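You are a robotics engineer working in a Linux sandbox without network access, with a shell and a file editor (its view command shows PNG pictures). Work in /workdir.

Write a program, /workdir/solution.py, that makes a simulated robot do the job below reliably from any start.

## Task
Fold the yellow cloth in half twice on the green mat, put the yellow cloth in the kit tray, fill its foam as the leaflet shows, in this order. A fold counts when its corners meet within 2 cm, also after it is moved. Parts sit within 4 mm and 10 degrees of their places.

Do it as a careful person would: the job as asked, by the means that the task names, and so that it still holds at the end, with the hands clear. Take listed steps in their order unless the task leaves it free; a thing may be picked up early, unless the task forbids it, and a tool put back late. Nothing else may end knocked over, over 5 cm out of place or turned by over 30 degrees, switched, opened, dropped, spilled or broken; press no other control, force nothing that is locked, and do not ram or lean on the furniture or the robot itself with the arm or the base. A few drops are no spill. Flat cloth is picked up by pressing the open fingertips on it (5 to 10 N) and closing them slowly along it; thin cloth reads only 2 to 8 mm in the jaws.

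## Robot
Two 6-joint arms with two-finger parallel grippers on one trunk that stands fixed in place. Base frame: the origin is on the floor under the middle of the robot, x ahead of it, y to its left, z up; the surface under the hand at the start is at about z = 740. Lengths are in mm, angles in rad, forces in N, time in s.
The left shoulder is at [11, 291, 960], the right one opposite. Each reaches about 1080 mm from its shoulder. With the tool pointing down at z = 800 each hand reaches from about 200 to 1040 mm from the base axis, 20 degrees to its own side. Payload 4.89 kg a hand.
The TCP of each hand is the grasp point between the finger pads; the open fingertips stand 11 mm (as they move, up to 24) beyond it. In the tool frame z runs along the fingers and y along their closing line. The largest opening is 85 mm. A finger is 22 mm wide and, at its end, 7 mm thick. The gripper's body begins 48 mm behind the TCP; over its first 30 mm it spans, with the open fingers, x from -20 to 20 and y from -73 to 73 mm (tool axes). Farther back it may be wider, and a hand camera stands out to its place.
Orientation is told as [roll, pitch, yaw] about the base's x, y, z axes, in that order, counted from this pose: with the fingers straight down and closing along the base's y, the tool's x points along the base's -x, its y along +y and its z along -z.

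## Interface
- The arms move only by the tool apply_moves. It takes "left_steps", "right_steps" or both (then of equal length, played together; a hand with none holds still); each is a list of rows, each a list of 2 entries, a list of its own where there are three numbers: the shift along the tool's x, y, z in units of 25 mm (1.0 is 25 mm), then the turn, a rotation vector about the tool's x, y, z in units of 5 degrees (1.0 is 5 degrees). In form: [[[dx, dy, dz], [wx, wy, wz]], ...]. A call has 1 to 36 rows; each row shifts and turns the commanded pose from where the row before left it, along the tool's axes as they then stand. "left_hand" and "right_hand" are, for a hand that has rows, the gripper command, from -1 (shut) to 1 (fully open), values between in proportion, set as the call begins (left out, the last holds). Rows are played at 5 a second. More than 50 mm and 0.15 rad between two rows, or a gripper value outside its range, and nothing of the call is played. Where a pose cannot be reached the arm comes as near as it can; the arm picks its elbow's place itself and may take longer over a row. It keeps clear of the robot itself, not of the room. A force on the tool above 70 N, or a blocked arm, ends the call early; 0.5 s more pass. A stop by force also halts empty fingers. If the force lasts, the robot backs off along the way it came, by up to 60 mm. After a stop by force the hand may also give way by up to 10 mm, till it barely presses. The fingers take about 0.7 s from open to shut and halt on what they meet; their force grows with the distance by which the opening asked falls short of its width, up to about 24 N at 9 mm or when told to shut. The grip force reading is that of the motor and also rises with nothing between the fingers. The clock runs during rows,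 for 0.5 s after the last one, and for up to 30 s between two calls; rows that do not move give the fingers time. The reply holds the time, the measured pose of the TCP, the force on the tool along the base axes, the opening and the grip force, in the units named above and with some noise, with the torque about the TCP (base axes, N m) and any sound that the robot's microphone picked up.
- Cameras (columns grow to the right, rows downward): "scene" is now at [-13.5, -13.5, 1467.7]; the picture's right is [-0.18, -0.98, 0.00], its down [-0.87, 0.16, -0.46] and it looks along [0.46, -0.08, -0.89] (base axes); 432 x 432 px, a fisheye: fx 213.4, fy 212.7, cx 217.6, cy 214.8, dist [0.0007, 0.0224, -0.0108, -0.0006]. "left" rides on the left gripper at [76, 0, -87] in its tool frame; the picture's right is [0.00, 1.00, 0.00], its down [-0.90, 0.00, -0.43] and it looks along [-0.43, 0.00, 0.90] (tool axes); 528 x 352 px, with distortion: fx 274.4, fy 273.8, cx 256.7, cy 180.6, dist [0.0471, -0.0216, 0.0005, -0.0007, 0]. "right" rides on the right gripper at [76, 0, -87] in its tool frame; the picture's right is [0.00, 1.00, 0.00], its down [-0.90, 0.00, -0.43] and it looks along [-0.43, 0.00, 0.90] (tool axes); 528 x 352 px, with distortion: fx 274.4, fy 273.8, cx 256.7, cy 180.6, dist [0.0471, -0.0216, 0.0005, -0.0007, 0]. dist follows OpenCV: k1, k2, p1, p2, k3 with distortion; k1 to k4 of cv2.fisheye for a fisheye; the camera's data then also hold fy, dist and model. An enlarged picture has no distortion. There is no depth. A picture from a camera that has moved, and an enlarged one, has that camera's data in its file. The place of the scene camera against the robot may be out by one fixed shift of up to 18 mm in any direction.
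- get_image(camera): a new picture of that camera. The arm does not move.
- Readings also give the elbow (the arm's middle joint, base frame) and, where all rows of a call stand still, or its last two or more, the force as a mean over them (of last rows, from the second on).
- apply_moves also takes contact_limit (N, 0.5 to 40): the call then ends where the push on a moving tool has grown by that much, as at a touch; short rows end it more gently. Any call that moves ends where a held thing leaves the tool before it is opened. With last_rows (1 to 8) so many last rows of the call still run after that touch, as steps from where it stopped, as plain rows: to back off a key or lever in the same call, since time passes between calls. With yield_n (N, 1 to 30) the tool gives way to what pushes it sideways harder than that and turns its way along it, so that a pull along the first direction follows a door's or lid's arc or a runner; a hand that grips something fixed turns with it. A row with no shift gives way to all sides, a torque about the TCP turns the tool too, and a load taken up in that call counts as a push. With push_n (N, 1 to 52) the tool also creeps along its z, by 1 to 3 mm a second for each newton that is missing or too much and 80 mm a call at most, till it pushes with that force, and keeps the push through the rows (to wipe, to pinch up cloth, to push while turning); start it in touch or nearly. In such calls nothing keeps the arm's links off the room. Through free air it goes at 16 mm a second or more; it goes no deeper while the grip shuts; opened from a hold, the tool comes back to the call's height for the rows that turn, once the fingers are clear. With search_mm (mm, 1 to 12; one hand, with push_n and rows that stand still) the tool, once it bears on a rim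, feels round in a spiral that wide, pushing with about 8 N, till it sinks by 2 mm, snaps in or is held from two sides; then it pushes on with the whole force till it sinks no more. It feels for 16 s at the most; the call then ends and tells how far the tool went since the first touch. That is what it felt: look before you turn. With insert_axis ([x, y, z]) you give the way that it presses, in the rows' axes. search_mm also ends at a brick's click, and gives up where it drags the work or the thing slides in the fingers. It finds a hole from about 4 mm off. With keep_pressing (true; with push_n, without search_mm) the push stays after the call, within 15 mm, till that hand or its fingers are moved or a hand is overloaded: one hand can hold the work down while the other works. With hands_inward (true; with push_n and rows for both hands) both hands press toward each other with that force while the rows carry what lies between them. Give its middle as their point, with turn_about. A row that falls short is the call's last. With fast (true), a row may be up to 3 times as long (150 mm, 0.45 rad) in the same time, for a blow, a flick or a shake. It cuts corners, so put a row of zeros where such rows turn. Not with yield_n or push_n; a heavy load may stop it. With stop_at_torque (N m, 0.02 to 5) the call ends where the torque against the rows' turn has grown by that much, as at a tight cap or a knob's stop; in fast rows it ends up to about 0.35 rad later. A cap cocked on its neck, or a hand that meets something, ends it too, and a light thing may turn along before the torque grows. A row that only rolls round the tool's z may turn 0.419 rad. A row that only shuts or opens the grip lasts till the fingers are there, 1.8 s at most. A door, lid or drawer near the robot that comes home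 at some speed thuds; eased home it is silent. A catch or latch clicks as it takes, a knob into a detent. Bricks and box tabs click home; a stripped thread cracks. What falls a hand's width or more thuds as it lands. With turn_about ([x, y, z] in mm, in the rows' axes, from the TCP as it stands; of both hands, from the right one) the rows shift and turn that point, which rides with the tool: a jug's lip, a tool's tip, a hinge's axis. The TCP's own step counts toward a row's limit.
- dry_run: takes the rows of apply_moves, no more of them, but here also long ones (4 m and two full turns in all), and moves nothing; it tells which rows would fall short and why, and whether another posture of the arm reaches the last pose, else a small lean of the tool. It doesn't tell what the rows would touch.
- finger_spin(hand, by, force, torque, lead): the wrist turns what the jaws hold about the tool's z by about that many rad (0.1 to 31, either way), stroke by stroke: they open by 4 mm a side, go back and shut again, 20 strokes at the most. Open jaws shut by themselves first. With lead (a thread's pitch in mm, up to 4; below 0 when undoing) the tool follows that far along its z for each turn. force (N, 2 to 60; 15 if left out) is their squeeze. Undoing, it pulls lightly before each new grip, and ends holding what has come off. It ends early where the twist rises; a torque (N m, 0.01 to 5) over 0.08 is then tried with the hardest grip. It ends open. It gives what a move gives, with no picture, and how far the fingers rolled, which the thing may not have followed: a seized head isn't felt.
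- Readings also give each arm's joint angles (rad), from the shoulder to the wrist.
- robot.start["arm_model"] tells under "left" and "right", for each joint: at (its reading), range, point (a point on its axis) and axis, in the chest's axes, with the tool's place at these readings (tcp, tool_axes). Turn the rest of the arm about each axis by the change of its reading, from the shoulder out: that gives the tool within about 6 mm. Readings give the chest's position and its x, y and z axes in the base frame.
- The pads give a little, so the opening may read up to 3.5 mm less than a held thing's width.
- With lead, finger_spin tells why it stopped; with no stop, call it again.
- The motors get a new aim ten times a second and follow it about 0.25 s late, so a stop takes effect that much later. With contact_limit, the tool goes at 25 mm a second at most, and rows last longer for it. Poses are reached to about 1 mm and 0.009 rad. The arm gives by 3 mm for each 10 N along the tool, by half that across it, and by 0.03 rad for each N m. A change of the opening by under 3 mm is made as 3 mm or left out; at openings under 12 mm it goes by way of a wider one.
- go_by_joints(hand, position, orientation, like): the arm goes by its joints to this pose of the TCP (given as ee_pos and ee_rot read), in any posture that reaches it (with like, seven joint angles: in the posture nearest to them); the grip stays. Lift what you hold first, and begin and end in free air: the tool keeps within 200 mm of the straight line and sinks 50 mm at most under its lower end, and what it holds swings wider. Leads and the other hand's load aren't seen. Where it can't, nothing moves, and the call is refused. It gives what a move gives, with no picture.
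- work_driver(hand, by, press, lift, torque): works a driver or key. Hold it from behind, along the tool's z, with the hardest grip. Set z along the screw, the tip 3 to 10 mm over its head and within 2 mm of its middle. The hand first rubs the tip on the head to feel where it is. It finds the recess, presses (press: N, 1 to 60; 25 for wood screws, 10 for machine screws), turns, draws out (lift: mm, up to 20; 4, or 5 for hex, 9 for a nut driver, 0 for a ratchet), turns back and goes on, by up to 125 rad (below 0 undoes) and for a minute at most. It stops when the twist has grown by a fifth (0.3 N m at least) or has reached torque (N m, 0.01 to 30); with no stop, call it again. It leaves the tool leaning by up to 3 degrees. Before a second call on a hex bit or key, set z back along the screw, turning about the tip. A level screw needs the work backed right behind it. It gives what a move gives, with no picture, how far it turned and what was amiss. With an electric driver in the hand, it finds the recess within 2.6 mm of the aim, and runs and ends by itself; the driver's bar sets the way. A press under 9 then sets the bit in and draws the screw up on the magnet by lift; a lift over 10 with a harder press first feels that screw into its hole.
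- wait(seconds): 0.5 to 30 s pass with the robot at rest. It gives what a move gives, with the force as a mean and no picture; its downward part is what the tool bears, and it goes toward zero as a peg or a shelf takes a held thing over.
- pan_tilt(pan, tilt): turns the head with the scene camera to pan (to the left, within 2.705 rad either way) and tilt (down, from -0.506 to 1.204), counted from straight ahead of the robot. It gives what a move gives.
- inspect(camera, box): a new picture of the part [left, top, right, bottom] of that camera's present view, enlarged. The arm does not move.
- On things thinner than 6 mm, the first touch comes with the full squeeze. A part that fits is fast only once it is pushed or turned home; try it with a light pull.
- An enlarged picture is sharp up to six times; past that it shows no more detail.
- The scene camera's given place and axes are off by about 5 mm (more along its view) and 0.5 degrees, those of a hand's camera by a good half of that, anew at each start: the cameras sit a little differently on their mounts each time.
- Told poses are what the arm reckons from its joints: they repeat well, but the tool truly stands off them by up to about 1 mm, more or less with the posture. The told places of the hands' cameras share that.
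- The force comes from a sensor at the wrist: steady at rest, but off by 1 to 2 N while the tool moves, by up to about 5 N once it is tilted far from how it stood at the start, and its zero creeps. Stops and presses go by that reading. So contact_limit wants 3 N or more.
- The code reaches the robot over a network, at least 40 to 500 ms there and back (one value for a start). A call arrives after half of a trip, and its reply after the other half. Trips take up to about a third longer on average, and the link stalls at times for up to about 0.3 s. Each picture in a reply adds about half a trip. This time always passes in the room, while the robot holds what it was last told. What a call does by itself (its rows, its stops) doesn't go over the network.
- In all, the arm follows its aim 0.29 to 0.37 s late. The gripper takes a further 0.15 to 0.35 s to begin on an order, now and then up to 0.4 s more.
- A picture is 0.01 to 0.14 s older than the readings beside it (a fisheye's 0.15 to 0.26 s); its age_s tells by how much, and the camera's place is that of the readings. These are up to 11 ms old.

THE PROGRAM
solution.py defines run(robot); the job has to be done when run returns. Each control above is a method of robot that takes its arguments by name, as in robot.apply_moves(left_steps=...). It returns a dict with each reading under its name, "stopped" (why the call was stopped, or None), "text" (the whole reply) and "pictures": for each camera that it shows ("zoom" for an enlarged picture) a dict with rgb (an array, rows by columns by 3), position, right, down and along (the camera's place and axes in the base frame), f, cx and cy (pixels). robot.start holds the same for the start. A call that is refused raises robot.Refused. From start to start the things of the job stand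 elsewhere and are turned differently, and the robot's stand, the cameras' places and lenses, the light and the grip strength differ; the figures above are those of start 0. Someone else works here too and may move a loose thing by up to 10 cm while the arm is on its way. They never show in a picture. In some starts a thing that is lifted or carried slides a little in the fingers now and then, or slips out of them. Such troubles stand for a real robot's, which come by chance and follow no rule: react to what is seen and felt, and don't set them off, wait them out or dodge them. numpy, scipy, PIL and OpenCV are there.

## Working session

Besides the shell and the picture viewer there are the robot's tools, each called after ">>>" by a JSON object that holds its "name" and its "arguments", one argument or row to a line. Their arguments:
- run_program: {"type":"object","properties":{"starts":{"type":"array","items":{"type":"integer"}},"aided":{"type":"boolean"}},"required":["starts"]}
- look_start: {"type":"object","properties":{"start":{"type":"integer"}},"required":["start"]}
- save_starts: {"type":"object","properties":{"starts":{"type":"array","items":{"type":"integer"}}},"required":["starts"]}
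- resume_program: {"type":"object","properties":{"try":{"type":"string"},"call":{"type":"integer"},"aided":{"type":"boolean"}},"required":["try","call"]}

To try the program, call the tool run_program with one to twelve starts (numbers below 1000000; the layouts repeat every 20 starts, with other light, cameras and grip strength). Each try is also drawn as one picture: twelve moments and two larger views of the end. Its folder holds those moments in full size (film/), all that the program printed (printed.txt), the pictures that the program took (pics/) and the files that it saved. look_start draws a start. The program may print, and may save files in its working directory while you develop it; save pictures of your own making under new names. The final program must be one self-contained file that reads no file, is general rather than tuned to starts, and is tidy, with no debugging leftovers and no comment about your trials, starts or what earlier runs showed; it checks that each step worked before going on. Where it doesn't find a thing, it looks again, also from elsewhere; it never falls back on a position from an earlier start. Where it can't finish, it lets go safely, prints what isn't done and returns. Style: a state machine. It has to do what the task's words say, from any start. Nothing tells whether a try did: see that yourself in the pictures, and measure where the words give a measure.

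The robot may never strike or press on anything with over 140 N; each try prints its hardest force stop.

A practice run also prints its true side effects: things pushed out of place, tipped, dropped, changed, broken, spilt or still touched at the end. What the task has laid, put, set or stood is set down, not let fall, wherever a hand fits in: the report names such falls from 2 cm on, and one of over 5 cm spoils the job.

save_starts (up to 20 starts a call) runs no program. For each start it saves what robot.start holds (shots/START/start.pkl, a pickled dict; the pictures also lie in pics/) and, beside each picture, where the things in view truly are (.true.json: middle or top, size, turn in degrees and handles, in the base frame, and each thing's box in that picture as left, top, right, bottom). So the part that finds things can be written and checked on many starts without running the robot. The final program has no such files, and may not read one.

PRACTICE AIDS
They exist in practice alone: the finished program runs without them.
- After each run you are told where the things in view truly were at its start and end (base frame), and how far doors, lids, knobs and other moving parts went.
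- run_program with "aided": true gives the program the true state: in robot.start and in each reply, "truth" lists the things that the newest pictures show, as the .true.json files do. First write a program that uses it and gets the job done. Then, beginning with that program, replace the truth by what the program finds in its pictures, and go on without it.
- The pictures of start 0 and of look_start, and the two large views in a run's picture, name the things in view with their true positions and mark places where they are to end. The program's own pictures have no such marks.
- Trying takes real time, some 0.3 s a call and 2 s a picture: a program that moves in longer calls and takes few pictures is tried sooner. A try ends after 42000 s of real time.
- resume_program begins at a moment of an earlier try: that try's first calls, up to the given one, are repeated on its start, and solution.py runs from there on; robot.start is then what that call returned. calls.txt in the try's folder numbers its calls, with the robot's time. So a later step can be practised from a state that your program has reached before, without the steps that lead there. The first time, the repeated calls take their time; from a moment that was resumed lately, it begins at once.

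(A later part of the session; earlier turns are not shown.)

View /workdir/view/m.png

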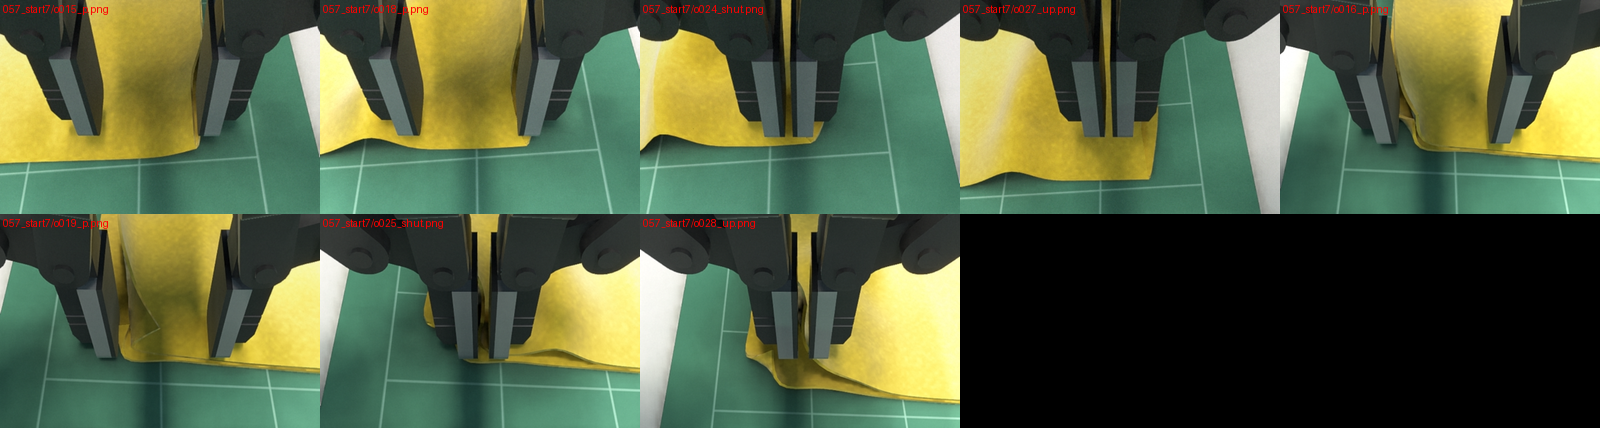

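```bash
cd /workdir && wc -l src/*.py dev/*.py && cat src/10_geometry.py src/20_motion.py
```

```text
  121 src/10_geometry.py
  178 src/20_motion.py
  170 src/30_eyes.py
  265 src/40_cloth.py
   66 dev/c1.py
    9 dev/cal.py
   17 dev/e1.py
   10 dev/e2.py
   28 dev/e3.py
    2 dev/e4.py
   20 dev/e5.py
   14 dev/env.py
   55 dev/f1.py
   30 dev/f2.py
   15 dev/f3.py
   35 dev/f4.py
   45 dev/f5.py
   16 dev/f6.py
   27 dev/g1.py
   22 dev/g2.py
   28 dev/g3.py
   17 dev/g4.py
   10 dev/h1.py
    7 dev/h2.py
   10 dev/h3.py
   19 dev/h4.py
    3 dev/h5.py
    9 dev/j1.py
   12 dev/k1.py
   35 dev/k2.py
   26 dev/k3.py
   61 dev/lib0.py
   15 dev/mont.py
   52 dev/old_body.py
  214 dev/old_core.py
   18 dev/t1.py
   13 dev/v1.py
   33 dev/vis0.py
   58 dev/wrap.py
   15 dev/x.py
 1800 total
"""Fold the yellow cloth twice, lay it in the kit tray and fill the tray's foam.

Lengths are in mm and angles in degrees. A pose is (tip, axes): the point between
the shut fingertips and the tool's axes, both in the base frame.
"""
from collections import Counter, namedtuple
from contextlib import suppress
from itertools import product

import cv2
import numpy as np
from scipy.optimize import least_squares
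from scipy.spatial.transform import Rotation

HANDS = ("left", "right")
SIDE = {"left": 1.0, "right": -1.0}
UP = np.array([0.0, 0.0, 1.0])
TOOL_DOWN = np.diag([-1.0, 1.0, -1.0])
FULL_OPEN = 85.0
TIP = 24.0              # shut fingertips beyond the TCP
ROW_TIME = 0.2
MAX_ROWS = 36
STILL = [[0, 0, 0], [0, 0, 0]]
STIFFNESS = 3.3         # of the arm along the tool, N/mm

TABLE = 740.0
MAT = TABLE + 4
FOAM = TABLE + 30
CLOTH = 300.0           # side of the open cloth
CLEAR = TABLE + 170     # fingertips pass over everything on the table from here up


class StepFailed(Exception):
    """A step did not work out."""


class HoldLost(StepFailed):
    """What the fingers held has left them."""


# ---------------------------------------------------------------- geometry

def vec(*values):
    return np.array(values, float)


def at(point, z):
    return vec(point[0], point[1], z)


def norm(v):
    return float(np.linalg.norm(v))


def unit(v):
    return np.asarray(v, float) / max(norm(v), 1e-9)


def heading(degrees):
    return vec(np.cos(np.radians(degrees)), np.sin(np.radians(degrees)))


def bearing(v):
    return float(np.degrees(np.arctan2(v[1], v[0])))


def left_of(v):
    return vec(-v[1], v[0])


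def wrap(angle, period=360.0):
    return (angle + period / 2) % period - period / 2


def tool(yaw=0.0, pitch=0.0):
    """Tool axes; with no yaw the hand camera is on the robot's side of the fingers."""
    return Rotation.from_euler("yz", [pitch, yaw], degrees=True).as_matrix() @ TOOL_DOWN


def leaned(axes, toward, degrees):
    """Tool axes with the wrist leaned over in a level direction."""
    return Rotation.from_rotvec(at(left_of(unit(toward)), 0) * np.radians(degrees)).as_matrix() @ axes


class Frame:
    """A place on the table with a direction ahead."""

    def __init__(self, origin, yaw):
        self.origin, self.yaw = np.asarray(origin, float), yaw
        self.ahead, self.left = heading(yaw), heading(yaw + 90)

    def point(self, ahead, left):
        return self.origin + ahead * self.ahead + left * self.left

    def moved(self, ahead, left=0.0, turn=0.0):
        return Frame(self.point(ahead, left), self.yaw + turn)

    def local(self, points):
        return (points - self.origin) @ np.stack([self.ahead, self.left], 1)


def area(outline):
    return cv2.contourArea(outline.astype(np.float32))


def centroid(outline):
    moments = cv2.moments(outline.astype(np.float32))
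    return vec(moments["m10"], moments["m01"]) / moments["m00"]


def extreme(outline, direction):
    return outline[np.argmax(outline @ direction)]


def box(outline, yaw=0.0):
    """The smallest rectangle round an outline: its frame, turned nearest to yaw, and its size."""
    centre, _, angle = cv2.minAreaRect(outline.astype(np.float32))
    frame = Frame(centre, yaw + wrap(angle - yaw, 90))
    return frame, np.ptp(frame.local(outline), axis=0)


# ------------------------------------------------------------------ motion

def drawn_back(opening):
    """How far the fingertips stand behind their shut place."""
    return 13 * (max(opening - 12, 0) / (FULL_OPEN - 12)) ** 2.15


class Body:
    """Where the arms' links are for a pose of the tool."""

    def __init__(self, start):
        model = start["arm_model"]
        self.base = {hand: vec(*model[hand]["point"][0]) + start["chest position"] for hand in HANDS}
        point, axis, tcp = (np.array(model["left"][key]) for key in ("point", "axis", "tcp"))
        self.upper_arm = norm(np.cross(point[3] - point[1], axis[1]))
        self.forearm = norm(point[4] - point[3])
        self.offset = abs((tcp - point[0]) @ axis[1])
        self.wrist = abs((point[6] - point[5]) @ axis[5])
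        self.hand = abs((tcp - point[5]) @ axis[6]) + TIP

    def swing(self, hand, tip, axes):
        """The direction in which the arm points."""
        out = (tip - self.hand * axes[:, 2] - self.base[hand])[:2]
        return bearing(out) + SIDE[hand] * np.degrees(np.arcsin(min(1.0, self.offset / norm(out))))

    def joints(self, hand, tip, axes):
        """The three wrist joints from the hand inward, and the elbow."""
        across = at(heading(self.swing(hand, tip, axes) + 90), 0)
        top = tip - self.hand * axes[:, 2]
        middle = top - self.wrist * unit(np.cross(axes[:, 2], across))
        inner = middle + SIDE[hand] * self.offset * across
        span = inner - self.base[hand]
        along = (self.upper_arm ** 2 - self.forearm ** 2 + span @ span) / (2 * norm(span))
        rise = np.sqrt(max(self.upper_arm ** 2 - along ** 2, 0.0))
        return top, middle, inner, self.base[hand] + along * unit(span) + rise * np.cross(unit(span), across)

    def numbers(self, hand, tip, axes):
        """A pose as x, y, z, the yaw within the wrist's range, and the lean toward x and y."""
        lean = unit(-axes[:2, 2]) * np.degrees(np.arccos(min(1.0, -axes[2, 2])))
        yaw = bearing(-leaned(axes, lean, -norm(lean))[:2, 0])
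        swing = self.swing(hand, tip, axes)
        return vec(*tip, swing + wrap(yaw - swing), *lean)

    @staticmethod
    def pose(numbers):
        return numbers[:3], leaned(tool(numbers[3]), numbers[4:], norm(numbers[4:]))

    def reaches(self, hand, tip, axes, margin=10.0):
        span = norm(self.joints(hand, tip, axes)[2] - self.base[hand])
        twist = self.numbers(hand, tip, axes)[3] - self.swing(hand, tip, axes)
        return span < self.upper_arm + self.forearm - 3 - margin and abs(twist) < 175 - margin

    def balls(self, hand, tip, axes):
        """Rows of x, y, z, radius that cover the arm from the elbow to the fingers."""
        top, middle, inner, elbow = self.joints(hand, tip, axes)
        links = [(tip - 190 * axes[:, 2], top - 20 * axes[:, 2]), (top, middle + 20 * unit(middle - top)),
                 (middle + 20 * unit(middle - inner), inner + 20 * unit(inner - middle)), (inner, elbow)]
        balls = [[*p, 56.0] for a, b in links for p in np.linspace(a, b, int(norm(b - a) / 25) + 2)]
        for x, y, z, radius in ((0, 0, 134, 42), (70, 0, 119, 35), (0, -48, 89, 25), (0, 48, 89, 25), (0, 0, 45, 25)):
            balls.append([*(tip + axes @ vec(x, y, -z)), radius])
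        return np.array(balls)

    def gap(self, poses):
        """The least room between the two arms."""
        a, b = (self.balls(hand, *poses[hand]) for hand in HANDS)
        return (np.linalg.norm(a[:, None, :3] - b[None, :, :3], axis=2) - a[:, None, 3] - b[None, :, 3]).min()


class Arms:
    """Moves given in the base frame, played as the robot's rows. A path is a list of {hand: pose}."""

    LEAST_GAP = 8.0
    PARK = {hand: (vec(520, 340 * SIDE[hand] + 50, CLEAR + 60), tool(-40 * SIDE[hand])) for hand in HANDS}

    def __init__(self, robot):
        self.robot = robot
        self.reading = robot.start
        self.body = Body(robot.start)

    def axes(self, hand):
        return Rotation.from_euler("xyz", self.reading[hand + "_ee_rot"]).as_matrix() @ TOOL_DOWN

    def tip(self, hand):
        return self.reading[hand + "_ee_pos"] + TIP * self.axes(hand)[:, 2]

    def poses(self):
        return {hand: (self.tip(hand), self.axes(hand)) for hand in HANDS}

    def width(self, hand):
        return self.reading[hand + "_width"]

    def squeeze(self, hand):
        return self.reading[hand + "_grasp_force"]

    def force(self, hand):
        return vec(*self.reading[hand + "_contact_force"])

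    def trace(self, path, speed=220.0, turn_rate=40.0):
        """Both hands' poses row by row, from where they are along a path, eased in and out."""
        stops = [self.poses()]
        for poses in path:
            stops.append({**stops[-1], **poses})
        numbers = np.array([[self.body.numbers(hand, *stop[hand]) for hand in HANDS] for stop in stops])
        legs = np.diff(numbers, axis=0)
        times = np.maximum(np.linalg.norm(legs[..., :3], axis=2) / speed,
                           np.linalg.norm(legs[..., 3:], axis=2) / turn_rate).max(1) + 1e-4
        count = 1
        while True:
            pace = np.minimum(1.0, 0.4 * np.minimum(np.arange(count) + 1, count - np.arange(count)))
            if pace.sum() * ROW_TIME >= times.sum():
                break
            count += 1
        marks = np.interp(np.cumsum(pace) / pace.sum() * times.sum(), [0, *np.cumsum(times)], range(len(stops)))
        trace = [stops[0]]
        for mark in marks:
            leg = min(int(mark), len(legs) - 1)
            trace.append(dict(zip(HANDS, map(self.body.pose, numbers[leg] + (mark - leg) * legs[leg]))))
        return trace

    def is_free(self, trace):
        gaps = [self.body.gap(poses) for poses in trace]
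        return min(gaps) > min(self.LEAST_GAP, gaps[0] - 3)

    def play(self, rows, opening=None, **options):
        """Play rows. A stop is told if the call asked for one, and fails the step otherwise."""
        grips = {} if opening is None else {hand + "_hand": 2 * opening / FULL_OPEN - 1 for hand in rows}
        for first in range(0, max(map(len, rows.values())), MAX_ROWS):
            steps = {hand + "_steps": rows[hand][first:first + MAX_ROWS] for hand in rows}
            self.reading = self.robot.apply_moves(**steps, **grips, **options)
            if "out of reach" in self.reading["text"]:
                raise StepFailed("a pose is out of reach")
            if self.reading["stopped"]:
                if "left the tool" in self.reading["stopped"]:
                    raise HoldLost(self.reading["stopped"])
                if not options:
                    raise StepFailed(self.reading["stopped"])
                break
        return self.reading["stopped"]

    def follow(self, path, speed=220.0, opening=None, **options):
        trace = self.trace(path, speed)
        if not self.is_free(trace):
            raise StepFailed("the arms are in each other's way")
        rows = {hand: [] for poses in path for hand in poses}
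        for hand, (before, after) in product(rows, zip(trace, trace[1:])):
            (tip, axes), (new_tip, new_axes) = before[hand], after[hand]
            shift = axes.T @ (new_tip - tip - TIP * (new_axes - axes)[:, 2])
            turn = Rotation.from_matrix(axes.T @ new_axes).as_rotvec(degrees=True)
            rows[hand].append([(shift / 25).tolist(), (turn / 5).tolist()])
        return self.play(rows, opening, **options)

    def shift(self, hands, offset, **options):
        return self.follow([{hand: (self.tip(hand) + offset, self.axes(hand)) for hand in hands}], **options)

    def rest(self, hands, rows, opening=None, **options):
        return self.play({hand: [STILL] * rows for hand in hands}, opening, **options)

    def nudge(self, offsets, opening=None, rests=2):
        """Shift each hand a little and wait for steady readings."""
        with suppress(HoldLost):
            self.play({hand: [[(self.axes(hand).T @ offset / 25).tolist(), [0, 0, 0]]] + [STILL] * rests
                       for hand, offset in offsets.items()}, opening)

    def travel(self, goals, opening=None, height=CLEAR):
        """Up, across and down to the goals, by a wider way where the arms would meet."""
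        def raised(poses, aside=0.0):
            return {hand: (at(poses[hand][0] + vec(-aside, SIDE[hand] * aside, 0), max(poses[hand][0][2], height)),
                           poses[hand][1]) for hand in goals}

        now = self.poses()
        for way in ([], [raised(now, 60), raised(goals, 60)], [self.PARK]):
            path = [raised(now), *way, raised(goals), goals]
            trace = self.trace(path)
            if self.is_free(trace) and all(self.body.reaches(hand, *poses[hand], 0) for poses in trace for hand in goals):
                break
        self.follow(path, opening=opening)
```

```bash
cd /workdir && cat src/30_eyes.py
```

```text
# ----------------------------------------------------------------- cameras

def project(picture, points):
    """Pixels of base-frame points."""
    ray = np.asarray(points, float) - picture["position"]
    depth = ray @ picture["along"]
    ahead = depth > 1
    depth = np.where(ahead, depth, 1.0)
    x, y = ray @ picture["right"] / depth, ray @ picture["down"] / depth
    if picture.get("model") == "fisheye":
        radius = np.hypot(x, y) + 1e-9
        angle = np.arctan(radius)
        gain = angle * np.polyval([*picture["dist"][::-1], 1.0], angle ** 2) / radius
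        x, y = x * gain, y * gain
    elif "dist" in picture:
        k1, k2, p1, p2, k3 = picture["dist"]
        r2 = np.minimum(x * x + y * y, 2.0)
        gain = np.polyval([k3, k2, k1, 1.0], r2)
        x, y = (x * gain + 2 * p1 * x * y + p2 * (r2 + 2 * x * x),
                y * gain + p1 * (r2 + 2 * y * y) + 2 * p2 * x * y)
    column = np.where(ahead, picture["cx"] + picture["f"] * x, -1e4)
    return np.stack([column, picture["cy"] + picture.get("fy", picture["f"]) * y], -1)


def sample(picture, points):
    """The colours that a picture shows at a grid of base-frame points, and which of them it shows at all."""
    pixels = project(picture, points).astype(np.float32)
    height, width = picture["rgb"].shape[:2]
    seen = ((pixels >= 0) & (pixels <= (width - 1, height - 1))).all(-1)
    return cv2.remap(picture["rgb"].astype(np.float32), pixels, None, cv2.INTER_LINEAR), seen


class Plan:
    """A picture redrawn to scale on a level plane: rows run along x, columns along y."""

    def __init__(self, picture, centre, half, z, step=1.0):
        self.step = step
        self.origin = np.asarray(centre[:2], float) - half
        line = np.arange(int(2 * half / step) + 1) * step
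        grid = np.broadcast_arrays(self.origin[0] + line[:, None], self.origin[1] + line[None, :], z)
        self.rgb, self.seen = sample(picture, np.stack(grid, -1))

    def points(self, cells):
        """Base-frame x, y of (column, row) cells."""
        return self.origin + np.asarray(cells, float).reshape(-1, 2)[:, ::-1] * self.step

    def outlines(self, mask, least_area):
        """Outlines of a mask's patches, the largest first."""
        contours, _ = cv2.findContours(mask.astype(np.uint8), cv2.RETR_EXTERNAL, cv2.CHAIN_APPROX_NONE)
        outlines = sorted(map(self.points, contours), key=area, reverse=True)
        return [outline for outline in outlines if area(outline) > least_area]


def channels(rgb, blur=1.0):
    return cv2.split(cv2.GaussianBlur(rgb.astype(np.float32), (0, 0), blur) + 1)


def yellow(rgb):
    r, g, b = channels(rgb)
    return (r > 0.85 * g) & (r < 1.55 * g) & (b < 0.66 * g) & (g > 25)


def mat_green(rgb):
    r, g, b = channels(rgb, 2.0)
    return (g > 1.3 * r) & (g > 1.05 * b) & (g > 25)


class Eyes:
    """Pictures, those of the hand cameras corrected for how each sits on its mount."""

    CAMERA = vec(76, 0, -87 - TIP)      # from the fingertips, in the tool's axes
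    SIGHT = unit(vec(-0.26, 0, 0.97))   # the middle of what it sees past the fingers

    def __init__(self, robot, arms):
        self.robot, self.arms = robot, arms
        self.mount = {hand: np.zeros(6) for hand in HANDS}

    @staticmethod
    def view_axes(picture):
        return np.stack([picture[key] for key in ("right", "down", "along")], 1)

    def corrected(self, picture, mount):
        axes = self.view_axes(picture)
        right, down, along = (axes @ Rotation.from_rotvec(mount[3:], degrees=True).as_matrix()).T
        return dict(picture, position=picture["position"] + axes @ mount[:3], right=right, down=down, along=along)

    def picture(self, hand):
        return self.corrected(self.robot.get_image(camera=hand)["pictures"][hand], self.mount[hand])

    def look(self, hand, point, distance, yaw=0.0):
        """A picture of a point from as nearly above it as the hand reaches, with the other hand away."""
        for lean in range(0, 50, 5):
            axes = leaned(tool(yaw, 15), (self.arms.body.base[hand] - point)[:2], lean)
            tip = point - axes @ (self.CAMERA + distance * self.SIGHT)
            if self.arms.body.reaches(hand, at(tip, max(tip[2], CLEAR)), axes):
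                break
        self.arms.travel({**self.arms.PARK, hand: (tip, axes)}, FULL_OPEN)
        self.arms.rest([hand], 1)
        return self.picture(hand)

    def survey(self, colour, least_area):
        """The middle of the largest patch of a colour on the table, found with the head camera."""
        self.arms.travel(self.arms.PARK)
        for pan, tilt in ((0.0, 0.9), (0.5, 0.8), (-0.5, 0.8)):
            self.robot.pan_tilt(pan=pan, tilt=tilt)
            plan = Plan(self.robot.get_image(camera="scene")["pictures"]["scene"], vec(700, 0), 520, MAT, 2.0)
            for outline in plan.outlines(colour(plan.rgb), least_area):
                return centroid(cv2.convexHull(outline.astype(np.float32)))
        raise StepFailed(f"nothing {colour.__name__.replace('_', ' ')} is in sight")

    def find_mat(self, place):
        for shift in (vec(0, 0), vec(-40, 40), vec(40, -40)):
            plan = Plan(self.look("left", at(place + shift, MAT), 430), place, 360, MAT, 2.0)
            patches = plan.outlines(mat_green(plan.rgb), 3000)
            if patches:
                mat, size = box(np.concatenate(patches))
                if size.min() > 1.2 * CLOTH:
                    return mat
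        raise StepFailed("the mat's edges are not in sight")

    def calibrate(self, hand, spot):
        """Find the mount's error that makes the mat's lines agree in pictures from several sides."""
        self.mount[hand] = np.zeros(6)
        views = []
        for yaw, pitch, height in ((-120, 0, 110), (-60, 20, 210), (0, -10, 110), (60, 10, 130)):
            pose = at(spot, MAT + height), tool(SIDE[hand] * yaw, pitch)
            self.arms.travel({**self.arms.PARK, hand: pose}, 0, MAT + 110 if views else CLEAR)
            self.arms.rest([hand], 1)
            picture = self.picture(hand)
            plan = Plan(picture, spot, 220, MAT, 0.5)
            views.append((picture, plan.points(self.crossings(plan))))

        def on_mat(picture, points, mount):
            new = self.corrected(picture, mount)
            rays = np.insert(points, 2, MAT, 1) - picture["position"]
            rays = rays @ self.view_axes(picture) @ self.view_axes(new).T
            return (new["position"] + rays * (MAT - new["position"][2]) / rays[:, 2:])[:, :2]

        pairs = [(i, j, np.argwhere(np.linalg.norm(views[i][1][:, None] - views[j][1], axis=2) < 22))
                 for i in range(len(views)) for j in range(i)]

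        def misfit(mount):
            points = [on_mat(*view, mount) for view in views]
            errors = [points[i][match[:, 0]] - points[j][match[:, 1]] for i, j, match in pairs]
            return np.concatenate([np.concatenate(errors).ravel(), mount[:3] / 15, mount[3:] / 1.5])

        fit = least_squares(misfit, least_squares(misfit, np.zeros(6), loss="soft_l1").x, loss="cauchy", f_scale=0.3)
        DEV("calibrate", hand, fit.x.round(2).tolist(), len(fit.fun), np.sum(np.abs(fit.fun) < 0.5), np.median(np.abs(fit.fun)).round(3))
        if np.sum(np.abs(fit.fun) < 0.5) < 40:
            raise StepFailed(f"the {hand} camera sees too little of the mat")
        self.mount[hand] = fit.x

    @staticmethod
    def crossings(plan):
        """The cells where the mat's lines cross."""
        grey = np.log(plan.rgb.sum(2) + 10)
        lines = cv2.GaussianBlur(grey, (0, 0), 3)
        xx, xy, yy = (cv2.Sobel(lines, cv2.CV_32F, 2 - order, order) for order in range(3))
        peak = -(xx + yy) / 2 - np.hypot((xx - yy) / 2, xy)
        on_mat = cv2.erode(mat_green(plan.rgb).astype(np.uint8), np.ones((31, 31)), borderValue=0) > 0
        tops = (peak == cv2.dilate(peak, np.ones((81, 81)))) & on_mat
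        cells = []
        for row, column in np.argwhere(tops & (peak > 0.4 * np.max(peak[tops], initial=0))):
            near = lines[row - 1:row + 2, column - 1:column + 2]
            slope = vec(near[1, 2] - near[1, 0], near[2, 1] - near[0, 1]) / 2
            bend = vec(near[1, 2] + near[1, 0], near[2, 1] + near[0, 1]) - 2 * near[1, 1]
            cells.append(vec(column, row) - slope / bend)
        return cells
```

```bash
cd /workdir && cat src/40_cloth.py
```

```text
# ------------------------------------------------------------------- cloth

class Pair:
    """Both hands side by side on the cloth; its frame lies midway between them."""

    def __init__(self, left, right, splay=0.0, yaws=(-90.0, 90.0)):
        self.frame = Frame((left + right) / 2, bearing(left - right) - 90)
        self.half = norm(left - right) / 2
        self.splay = dict(zip(HANDS, np.broadcast_to(splay, 2)))
        self.yaws = dict(zip(HANDS, yaws))

    def poses(self, frame, height, lean=0.0):
        """The hands about a frame, at a height over the mat, the wrists leaned back."""
        poses = {}
        for hand in HANDS:
            axes = leaned(tool(frame.yaw + self.yaws[hand]), SIDE[hand] * frame.left, self.splay[hand])
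            poses[hand] = at(frame.point(0, SIDE[hand] * self.half), MAT + height), leaned(axes, -frame.ahead, lean)
        return poses

    def toward(self, goal, share):
        """A frame part of the way from the pair's own to another one."""
        start = self.frame
        return Frame(start.origin + share * (goal.origin - start.origin), start.yaw + share * wrap(goal.yaw - start.yaw))

    def carried(self, goal, heights, leans):
        """The path to another frame, with the heights and leans spread evenly along it."""
        return [self.poses(self.toward(goal, share), *(np.interp(share, np.linspace(0, 1, len(values)), values)
                                                       for values in (heights, leans))) for share in np.linspace(0, 1, 9)]


def edge_point(outline, frame, left=0.0):
    """Where the outline ends straight ahead of a frame, so far to the left."""
    local = frame.local(outline)
    near = local[np.abs(local[:, 1] - left) < 6]
    if not len(near):
        raise StepFailed("the cloth has an odd shape")
    return frame.point(near[:, 0].max(), left)


def edge_direction(outline, corner, inward):
    """The way the outline runs from a corner, to the side that leads more inward."""
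    start = np.roll(outline, -np.argmin(np.linalg.norm(outline - corner, axis=1)), 0)
    ways = [unit(side[np.argmax(np.linalg.norm(side - corner, axis=1) > 60)] - corner) for side in (start, start[::-1])]
    return max(ways, key=lambda way: way @ inward)


class Cloth:
    """Opening, folding and stowing the cloth."""

    PRESS = 3.0
    SQUEEZE = 4.5
    HELD = 0.8      # the jaws read more than this with cloth in them

    def __init__(self, arms, eyes, mat):
        self.arms, self.eyes, self.mat = arms, eyes, mat
        self.home = mat.moved(-40, -60)
        self.place = mat.origin
        self.outline = None
        self.unloaded = {}
        self.trail = mat.ahead      # the side that trailed when it was last laid, and so lies open

    def look(self, distance=420.0, thickness=2.0):
        for _ in range(4):
            picture = self.eyes.look("left", at(self.place, MAT), distance)
            plan = Plan(picture, self.place, 260, MAT + thickness)
            outlines = plan.outlines(yellow(plan.rgb), 5000)
            if not outlines:
                self.place = self.eyes.survey(yellow, 5000)
                continue
            aim, self.place, self.outline = self.place, centroid(outlines[0]), outlines[0]
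            if norm(self.place - aim) < 45:
                DEV("look", round(area(self.outline)), box(self.outline)[1].round(), box(self.outline)[0].yaw, TRUE())
                SAVE(plan, "look")
                return
        raise StepFailed("the cloth is not in full view")

    def check_hold(self, hands=HANDS):
        if not all(self.HELD < self.arms.width(hand) < 14 for hand in hands):
            raise StepFailed("the cloth is not in the fingers")

    def approach(self, grips, opening):
        self.arms.travel({hand: (tip + 45 * UP, axes) for hand, (tip, axes) in grips.items()}, opening, MAT + 110)
        self.arms.rest(grips, 2)
        self.unloaded.update({hand: self.arms.force(hand)[2] for hand in grips})
        self.arms.follow([grips], speed=100)

    def bear(self, hands, offset, opening=None):
        """Move the fingertips a little along the cloth and even out their press on it."""
        excess = {hand: self.arms.force(hand)[2] - self.unloaded[hand] - self.PRESS for hand in hands}
        self.arms.nudge({hand: offset + excess[hand] / STIFFNESS * UP for hand in hands}, opening, 3)
        return max(abs(self.arms.force(hand)[2] - self.unloaded[hand] - self.PRESS) for hand in hands)

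    def press(self, grips, opening):
        """Set the open fingertips on the cloth, lightly: hard pressed layers catch in each other."""
        self.approach({hand: (tip - drawn_back(opening) * UP, axes) for hand, (tip, axes) in grips.items()}, opening)
        if not any(self.bear(grips, 0) < 1 for _ in range(12)):
            raise StepFailed("the fingertips do not rest on the cloth")

    def pinch(self, grips, openings):
        """Close the pressing fingertips step by step; a hand that misses tries the next opening."""
        for opening in openings:
            self.press(grips, opening)
            hands = list(grips)
            for step in (step for step in (62, 56, 50, 44, 37, 26, 13, 8, 3, 0) if step < opening - 2):
                self.bear(hands, (drawn_back(opening) - drawn_back(step)) * UP, step)
                opening, hands = step, [hand for hand in hands if step > 13 or self.arms.squeeze(hand) < self.SQUEEZE]
                if not hands:
                    break
            DEV("  pinch", {h: (self.arms.width(h), self.arms.squeeze(h)) for h in grips})
            self.arms.nudge({hand: 8 * UP for hand in grips})
            grips = {hand: grips[hand] for hand in grips if self.arms.width(hand) < self.HELD}
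            if not grips:
                return
        raise StepFailed("the fingers did not catch the cloth")

    def release(self, hands, opening, away):
        self.arms.rest(hands, 4, opening)
        self.arms.follow([{hand: (self.arms.tip(hand) + at(away * share, rise), self.arms.axes(hand)) for hand in hands}
                          for share, rise in ((0.7, 22), (1.0, 80))], speed=100)

    def draw_near(self):
        """Drag the cloth by its near end to where both hands reach all of it."""
        near = self.outline[self.outline[:, 0] < self.outline[:, 0].min() + 70].mean(0) + vec(8, 0)
        way = vec(620, self.home.origin[1] - 20) - self.place
        self.pinch({"left": (at(near, MAT + 12), tool())}, (60, 70, 80))
        self.arms.follow([{"left": (at(near + way * share, MAT + height), tool())}
                          for share, height in ((0, 17), (vec(0.3, 1), 17), (1, 17), (1, 10))], speed=140)
        self.release(["left"], 60, vec(0, 0))
        self.place, self.trail = self.place + way, vec(1, 0)

    def corners(self, outward, fan=45.0):
        return [extreme(self.outline, heading(outward + turn)) for turn in (fan, -fan)]

    def open_end(self):
        """The middle of the edge that trailed, facing outward, and that edge's length."""
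        left, right = self.corners(box(self.outline, bearing(self.trail))[0].yaw)
        return Frame((left + right) / 2, bearing(left - right) - 90), norm(left - right)

    def lies_open(self):
        """Whether the cloth lies at its full width; a narrow tuck at the end that was held falls out later."""
        end, length = self.open_end()
        ahead, left = end.local(self.outline).T
        if length < CLOTH - 13 or ahead.max() > 9 or ahead.min() > -0.8 * CLOTH:
            return False
        return all(abs(np.ptp(left[np.abs(ahead + share * CLOTH) < 3]) - CLOTH) < 5 for share in (0.25, 0.5, 0.75))

    def corner_grips(self, corners):
        """Poses that close along the side edges at two corners, or None where the arms cannot take them."""
        for ends in sorted((corners, corners[::-1]), key=lambda ends: -ends[0][1]):
            grips = {}
            inward = unit(self.place - (ends[0] + ends[1]) / 2)
            for hand, corner, other in zip(HANDS, ends, ends[::-1]):
                side = edge_direction(self.outline, corner, inward)
                across = left_of(side) * np.sign(left_of(side) @ (self.place - corner))
                axes = leaned(tool(bearing(across)), corner - other, 10 if norm(corner - other) < 190 else 0)
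                grips[hand] = at(corner + 12 * across + 33 * side, MAT + 8), axes
            if (all(self.arms.body.reaches(hand, tip + 130 * UP, axes) for hand, (tip, axes) in grips.items())
                    and self.arms.body.gap(grips) > 2 * self.arms.LEAST_GAP):
                return grips
        return None

    def shake_out(self, crosswise):
        """Lift the cloth by the ends of one edge, let it hang taut and lay it down trailing."""
        yaw = box(self.outline, bearing(self.trail))[0].yaw
        edges = {turn: self.corners(yaw + turn, 50) for turn in (0, 90, -90, 180)}
        bonus = {0: -100 if crosswise else 200, 90: 0, -90: 0, 180: -150}
        ranked = sorted(edges, key=lambda turn: abs(norm(np.subtract(*edges[turn])) - CLOTH) - bonus[turn])
        grips = next(filter(None, (self.corner_grips(edges[turn]) for turn in ranked)), None)
        if grips is None:
            return self.draw_near()
        self.pinch(grips, (50, 56, 62))
        left, right = (grips[hand][0][:2] for hand in HANDS)
        pair = Pair(left, right, 10 if norm(left - right) < 180 else 0)
        onward = np.sign(pair.frame.ahead @ (pair.frame.origin - self.place))
        hang, lean = self.home.moved(-150 * onward), 0 if onward > 0 else 22
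        pair.frame = pair.frame.moved(-40 * onward)
        self.arms.follow(pair.carried(hang, (130, 230, 290, 307), (0, lean)))
        pair.half = 145
        self.arms.follow([pair.poses(hang, 307, lean)], speed=20, contact_limit=3)
        pair.half = norm(self.arms.tip("left") - self.arms.tip("right")) / 2 - 1
        DEV("  gap", round(2 * pair.half + 2), onward, TRUE())
        self.arms.follow([pair.poses(hang.moved(onward * run), height, lean if height > 200 else 0)
                          for run, height in ((-10, 282), (30, 222), (170, 72), (250, 22), (285, 8))], speed=150)
        self.release(HANDS, 50, vec(0, 0))
        self.place, self.trail = self.home.origin, -onward * self.home.ahead

    def spread(self):
        self.look()
        if not self.lies_open() and norm(self.place - self.home.origin) > 40:
            self.draw_near()
            self.look()
        for attempt in range(9):
            if self.lies_open():
                return
            self.shake_out(crosswise=attempt % 3 == 2)
            self.look()
        raise StepFailed("the cloth does not lie open")

    def lay_folded(self, pair, goal, low):
        """Lift a pinched middle line till the halves hang together, and lay them down trailing."""
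        self.arms.follow([pair.poses(pair.frame, 175, 10)], speed=120)
        self.arms.follow(pair.carried(goal.moved(135), (175, 150), (10, 30)), speed=150)
        self.arms.rest(HANDS, 3)
        DEV("  hangs", [self.arms.width(h) for h in HANDS], TRUE())
        self.check_hold()
        self.arms.follow([pair.poses(goal.moved(ahead), height, 30) for ahead, height in
                          ((135, 140), (95, 127), (55, 108), (20, 80), (-10, 45), (-30, 22), (-45, low + 1), (-70, low))], speed=90)
        self.release(HANDS, 16, -45 * goal.ahead)
        self.place, self.trail = goal.origin, goal.ahead

    def fold_once(self):
        middles = [self.open_end()[0].moved(-CLOTH / 2, 0, turn) for turn in (90, -90)]
        ends = [edge_point(self.outline, middle) - 12 * middle.ahead for middle in middles]
        pair = Pair(*sorted(ends, key=lambda end: -end[1]), yaws=(90, 90))
        self.pinch(pair.poses(pair.frame, 3), (39, 42, 45))
        self.lay_folded(pair, self.mat.moved(-22, max(30 - self.mat.origin[1], -110), -90), 9)
        self.look(thickness=3)

    def fold_twice(self):
        """A pinch takes the top layer only, so that is first slid toward the fold till the lower hem lies bare."""
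        middle = self.open_end()[0]
        hems, fold = edge_point(self.outline, middle), edge_point(self.outline, middle.moved(0, 0, 180))
        out = middle.ahead
        pair = Pair(fold + 42 * out, hems - 7 * out, splay=(11, 8))
        self.press({"left": pair.poses(pair.frame, 6)["left"]}, 44)
        SHOT("pressed")
        for _ in range(3):
            self.bear(["left"], at(-4 * out, 0))
        DEV("  slid", TRUE())
        self.pinch({"right": pair.poses(pair.frame, 4)["right"]}, (41, 44))
        SHOT("F")
        self.arms.nudge({"left": 15 * UP, "right": -6 * UP})
        pair = Pair(fold + 6 * out, hems - 7 * out, splay=(3, 8))
        self.pinch({"left": pair.poses(pair.frame, 4)["left"]}, (39, 42, 45))
        SHOT("M"); DEV("  held", TRUE())
        self.lay_folded(pair, Frame(pair.frame.origin, self.mat.yaw).moved(-50), 11)
        self.look(300, 8)

    def stow(self, bay):
        """Scoop the folded cloth up by its second fold and draw it over the foam into the tray."""
        frame, size = box(self.outline, bearing(-self.trail))
        ends = [edge_point(self.outline, frame, left) for left in (16 - size[1] / 2, size[1] / 2 - 9)]
        pair, opening = Pair(*ends, splay=8, yaws=(-90, -90)), 32
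        self.approach({hand: (tip + opening / 2 * axes[:, 1] * np.sign(axes[2, 1]), axes)
                       for hand, (tip, axes) in pair.poses(pair.frame.moved(-10), 6.5, 38).items()}, opening)
        SHOT("before")
        self.arms.shift(HANDS, at(13 * pair.frame.ahead, 0), speed=25)
        SHOT("in")
        self.arms.rest(HANDS, 5, 0)
        SHOT("shut")
        DEV("  shut", [self.arms.width(h) for h in HANDS], TRUE())
        self.check_hold()
        lift = pair.poses(pair.frame.moved(30), 50, 30)
        pair.frame = pair.frame.moved(80)
        self.arms.follow([lift, *pair.carried(bay.moved(150), (195,), (20, 30))], speed=120)
        self.arms.rest(HANDS, 3)
        DEV("  hangs", [self.arms.width(h) for h in HANDS], TRUE())
        self.arms.follow([pair.poses(bay.moved(ahead), height, 30) for ahead, height in
                          ((145, 165), (110, 145), (65, 105), (0, 50), (-35, 22), (-50, 7), (-63, 6))], speed=70)
        DEV("  laid", [self.arms.force(h) for h in HANDS], TRUE())
        self.arms.shift(HANDS, 3 * UP, speed=5, opening=14)
        self.arms.shift(HANDS, at(-25 * bay.ahead, 50), speed=60)
        self.place, self.trail = bay.origin, bay.ahead
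        self.look(300, 8)
```

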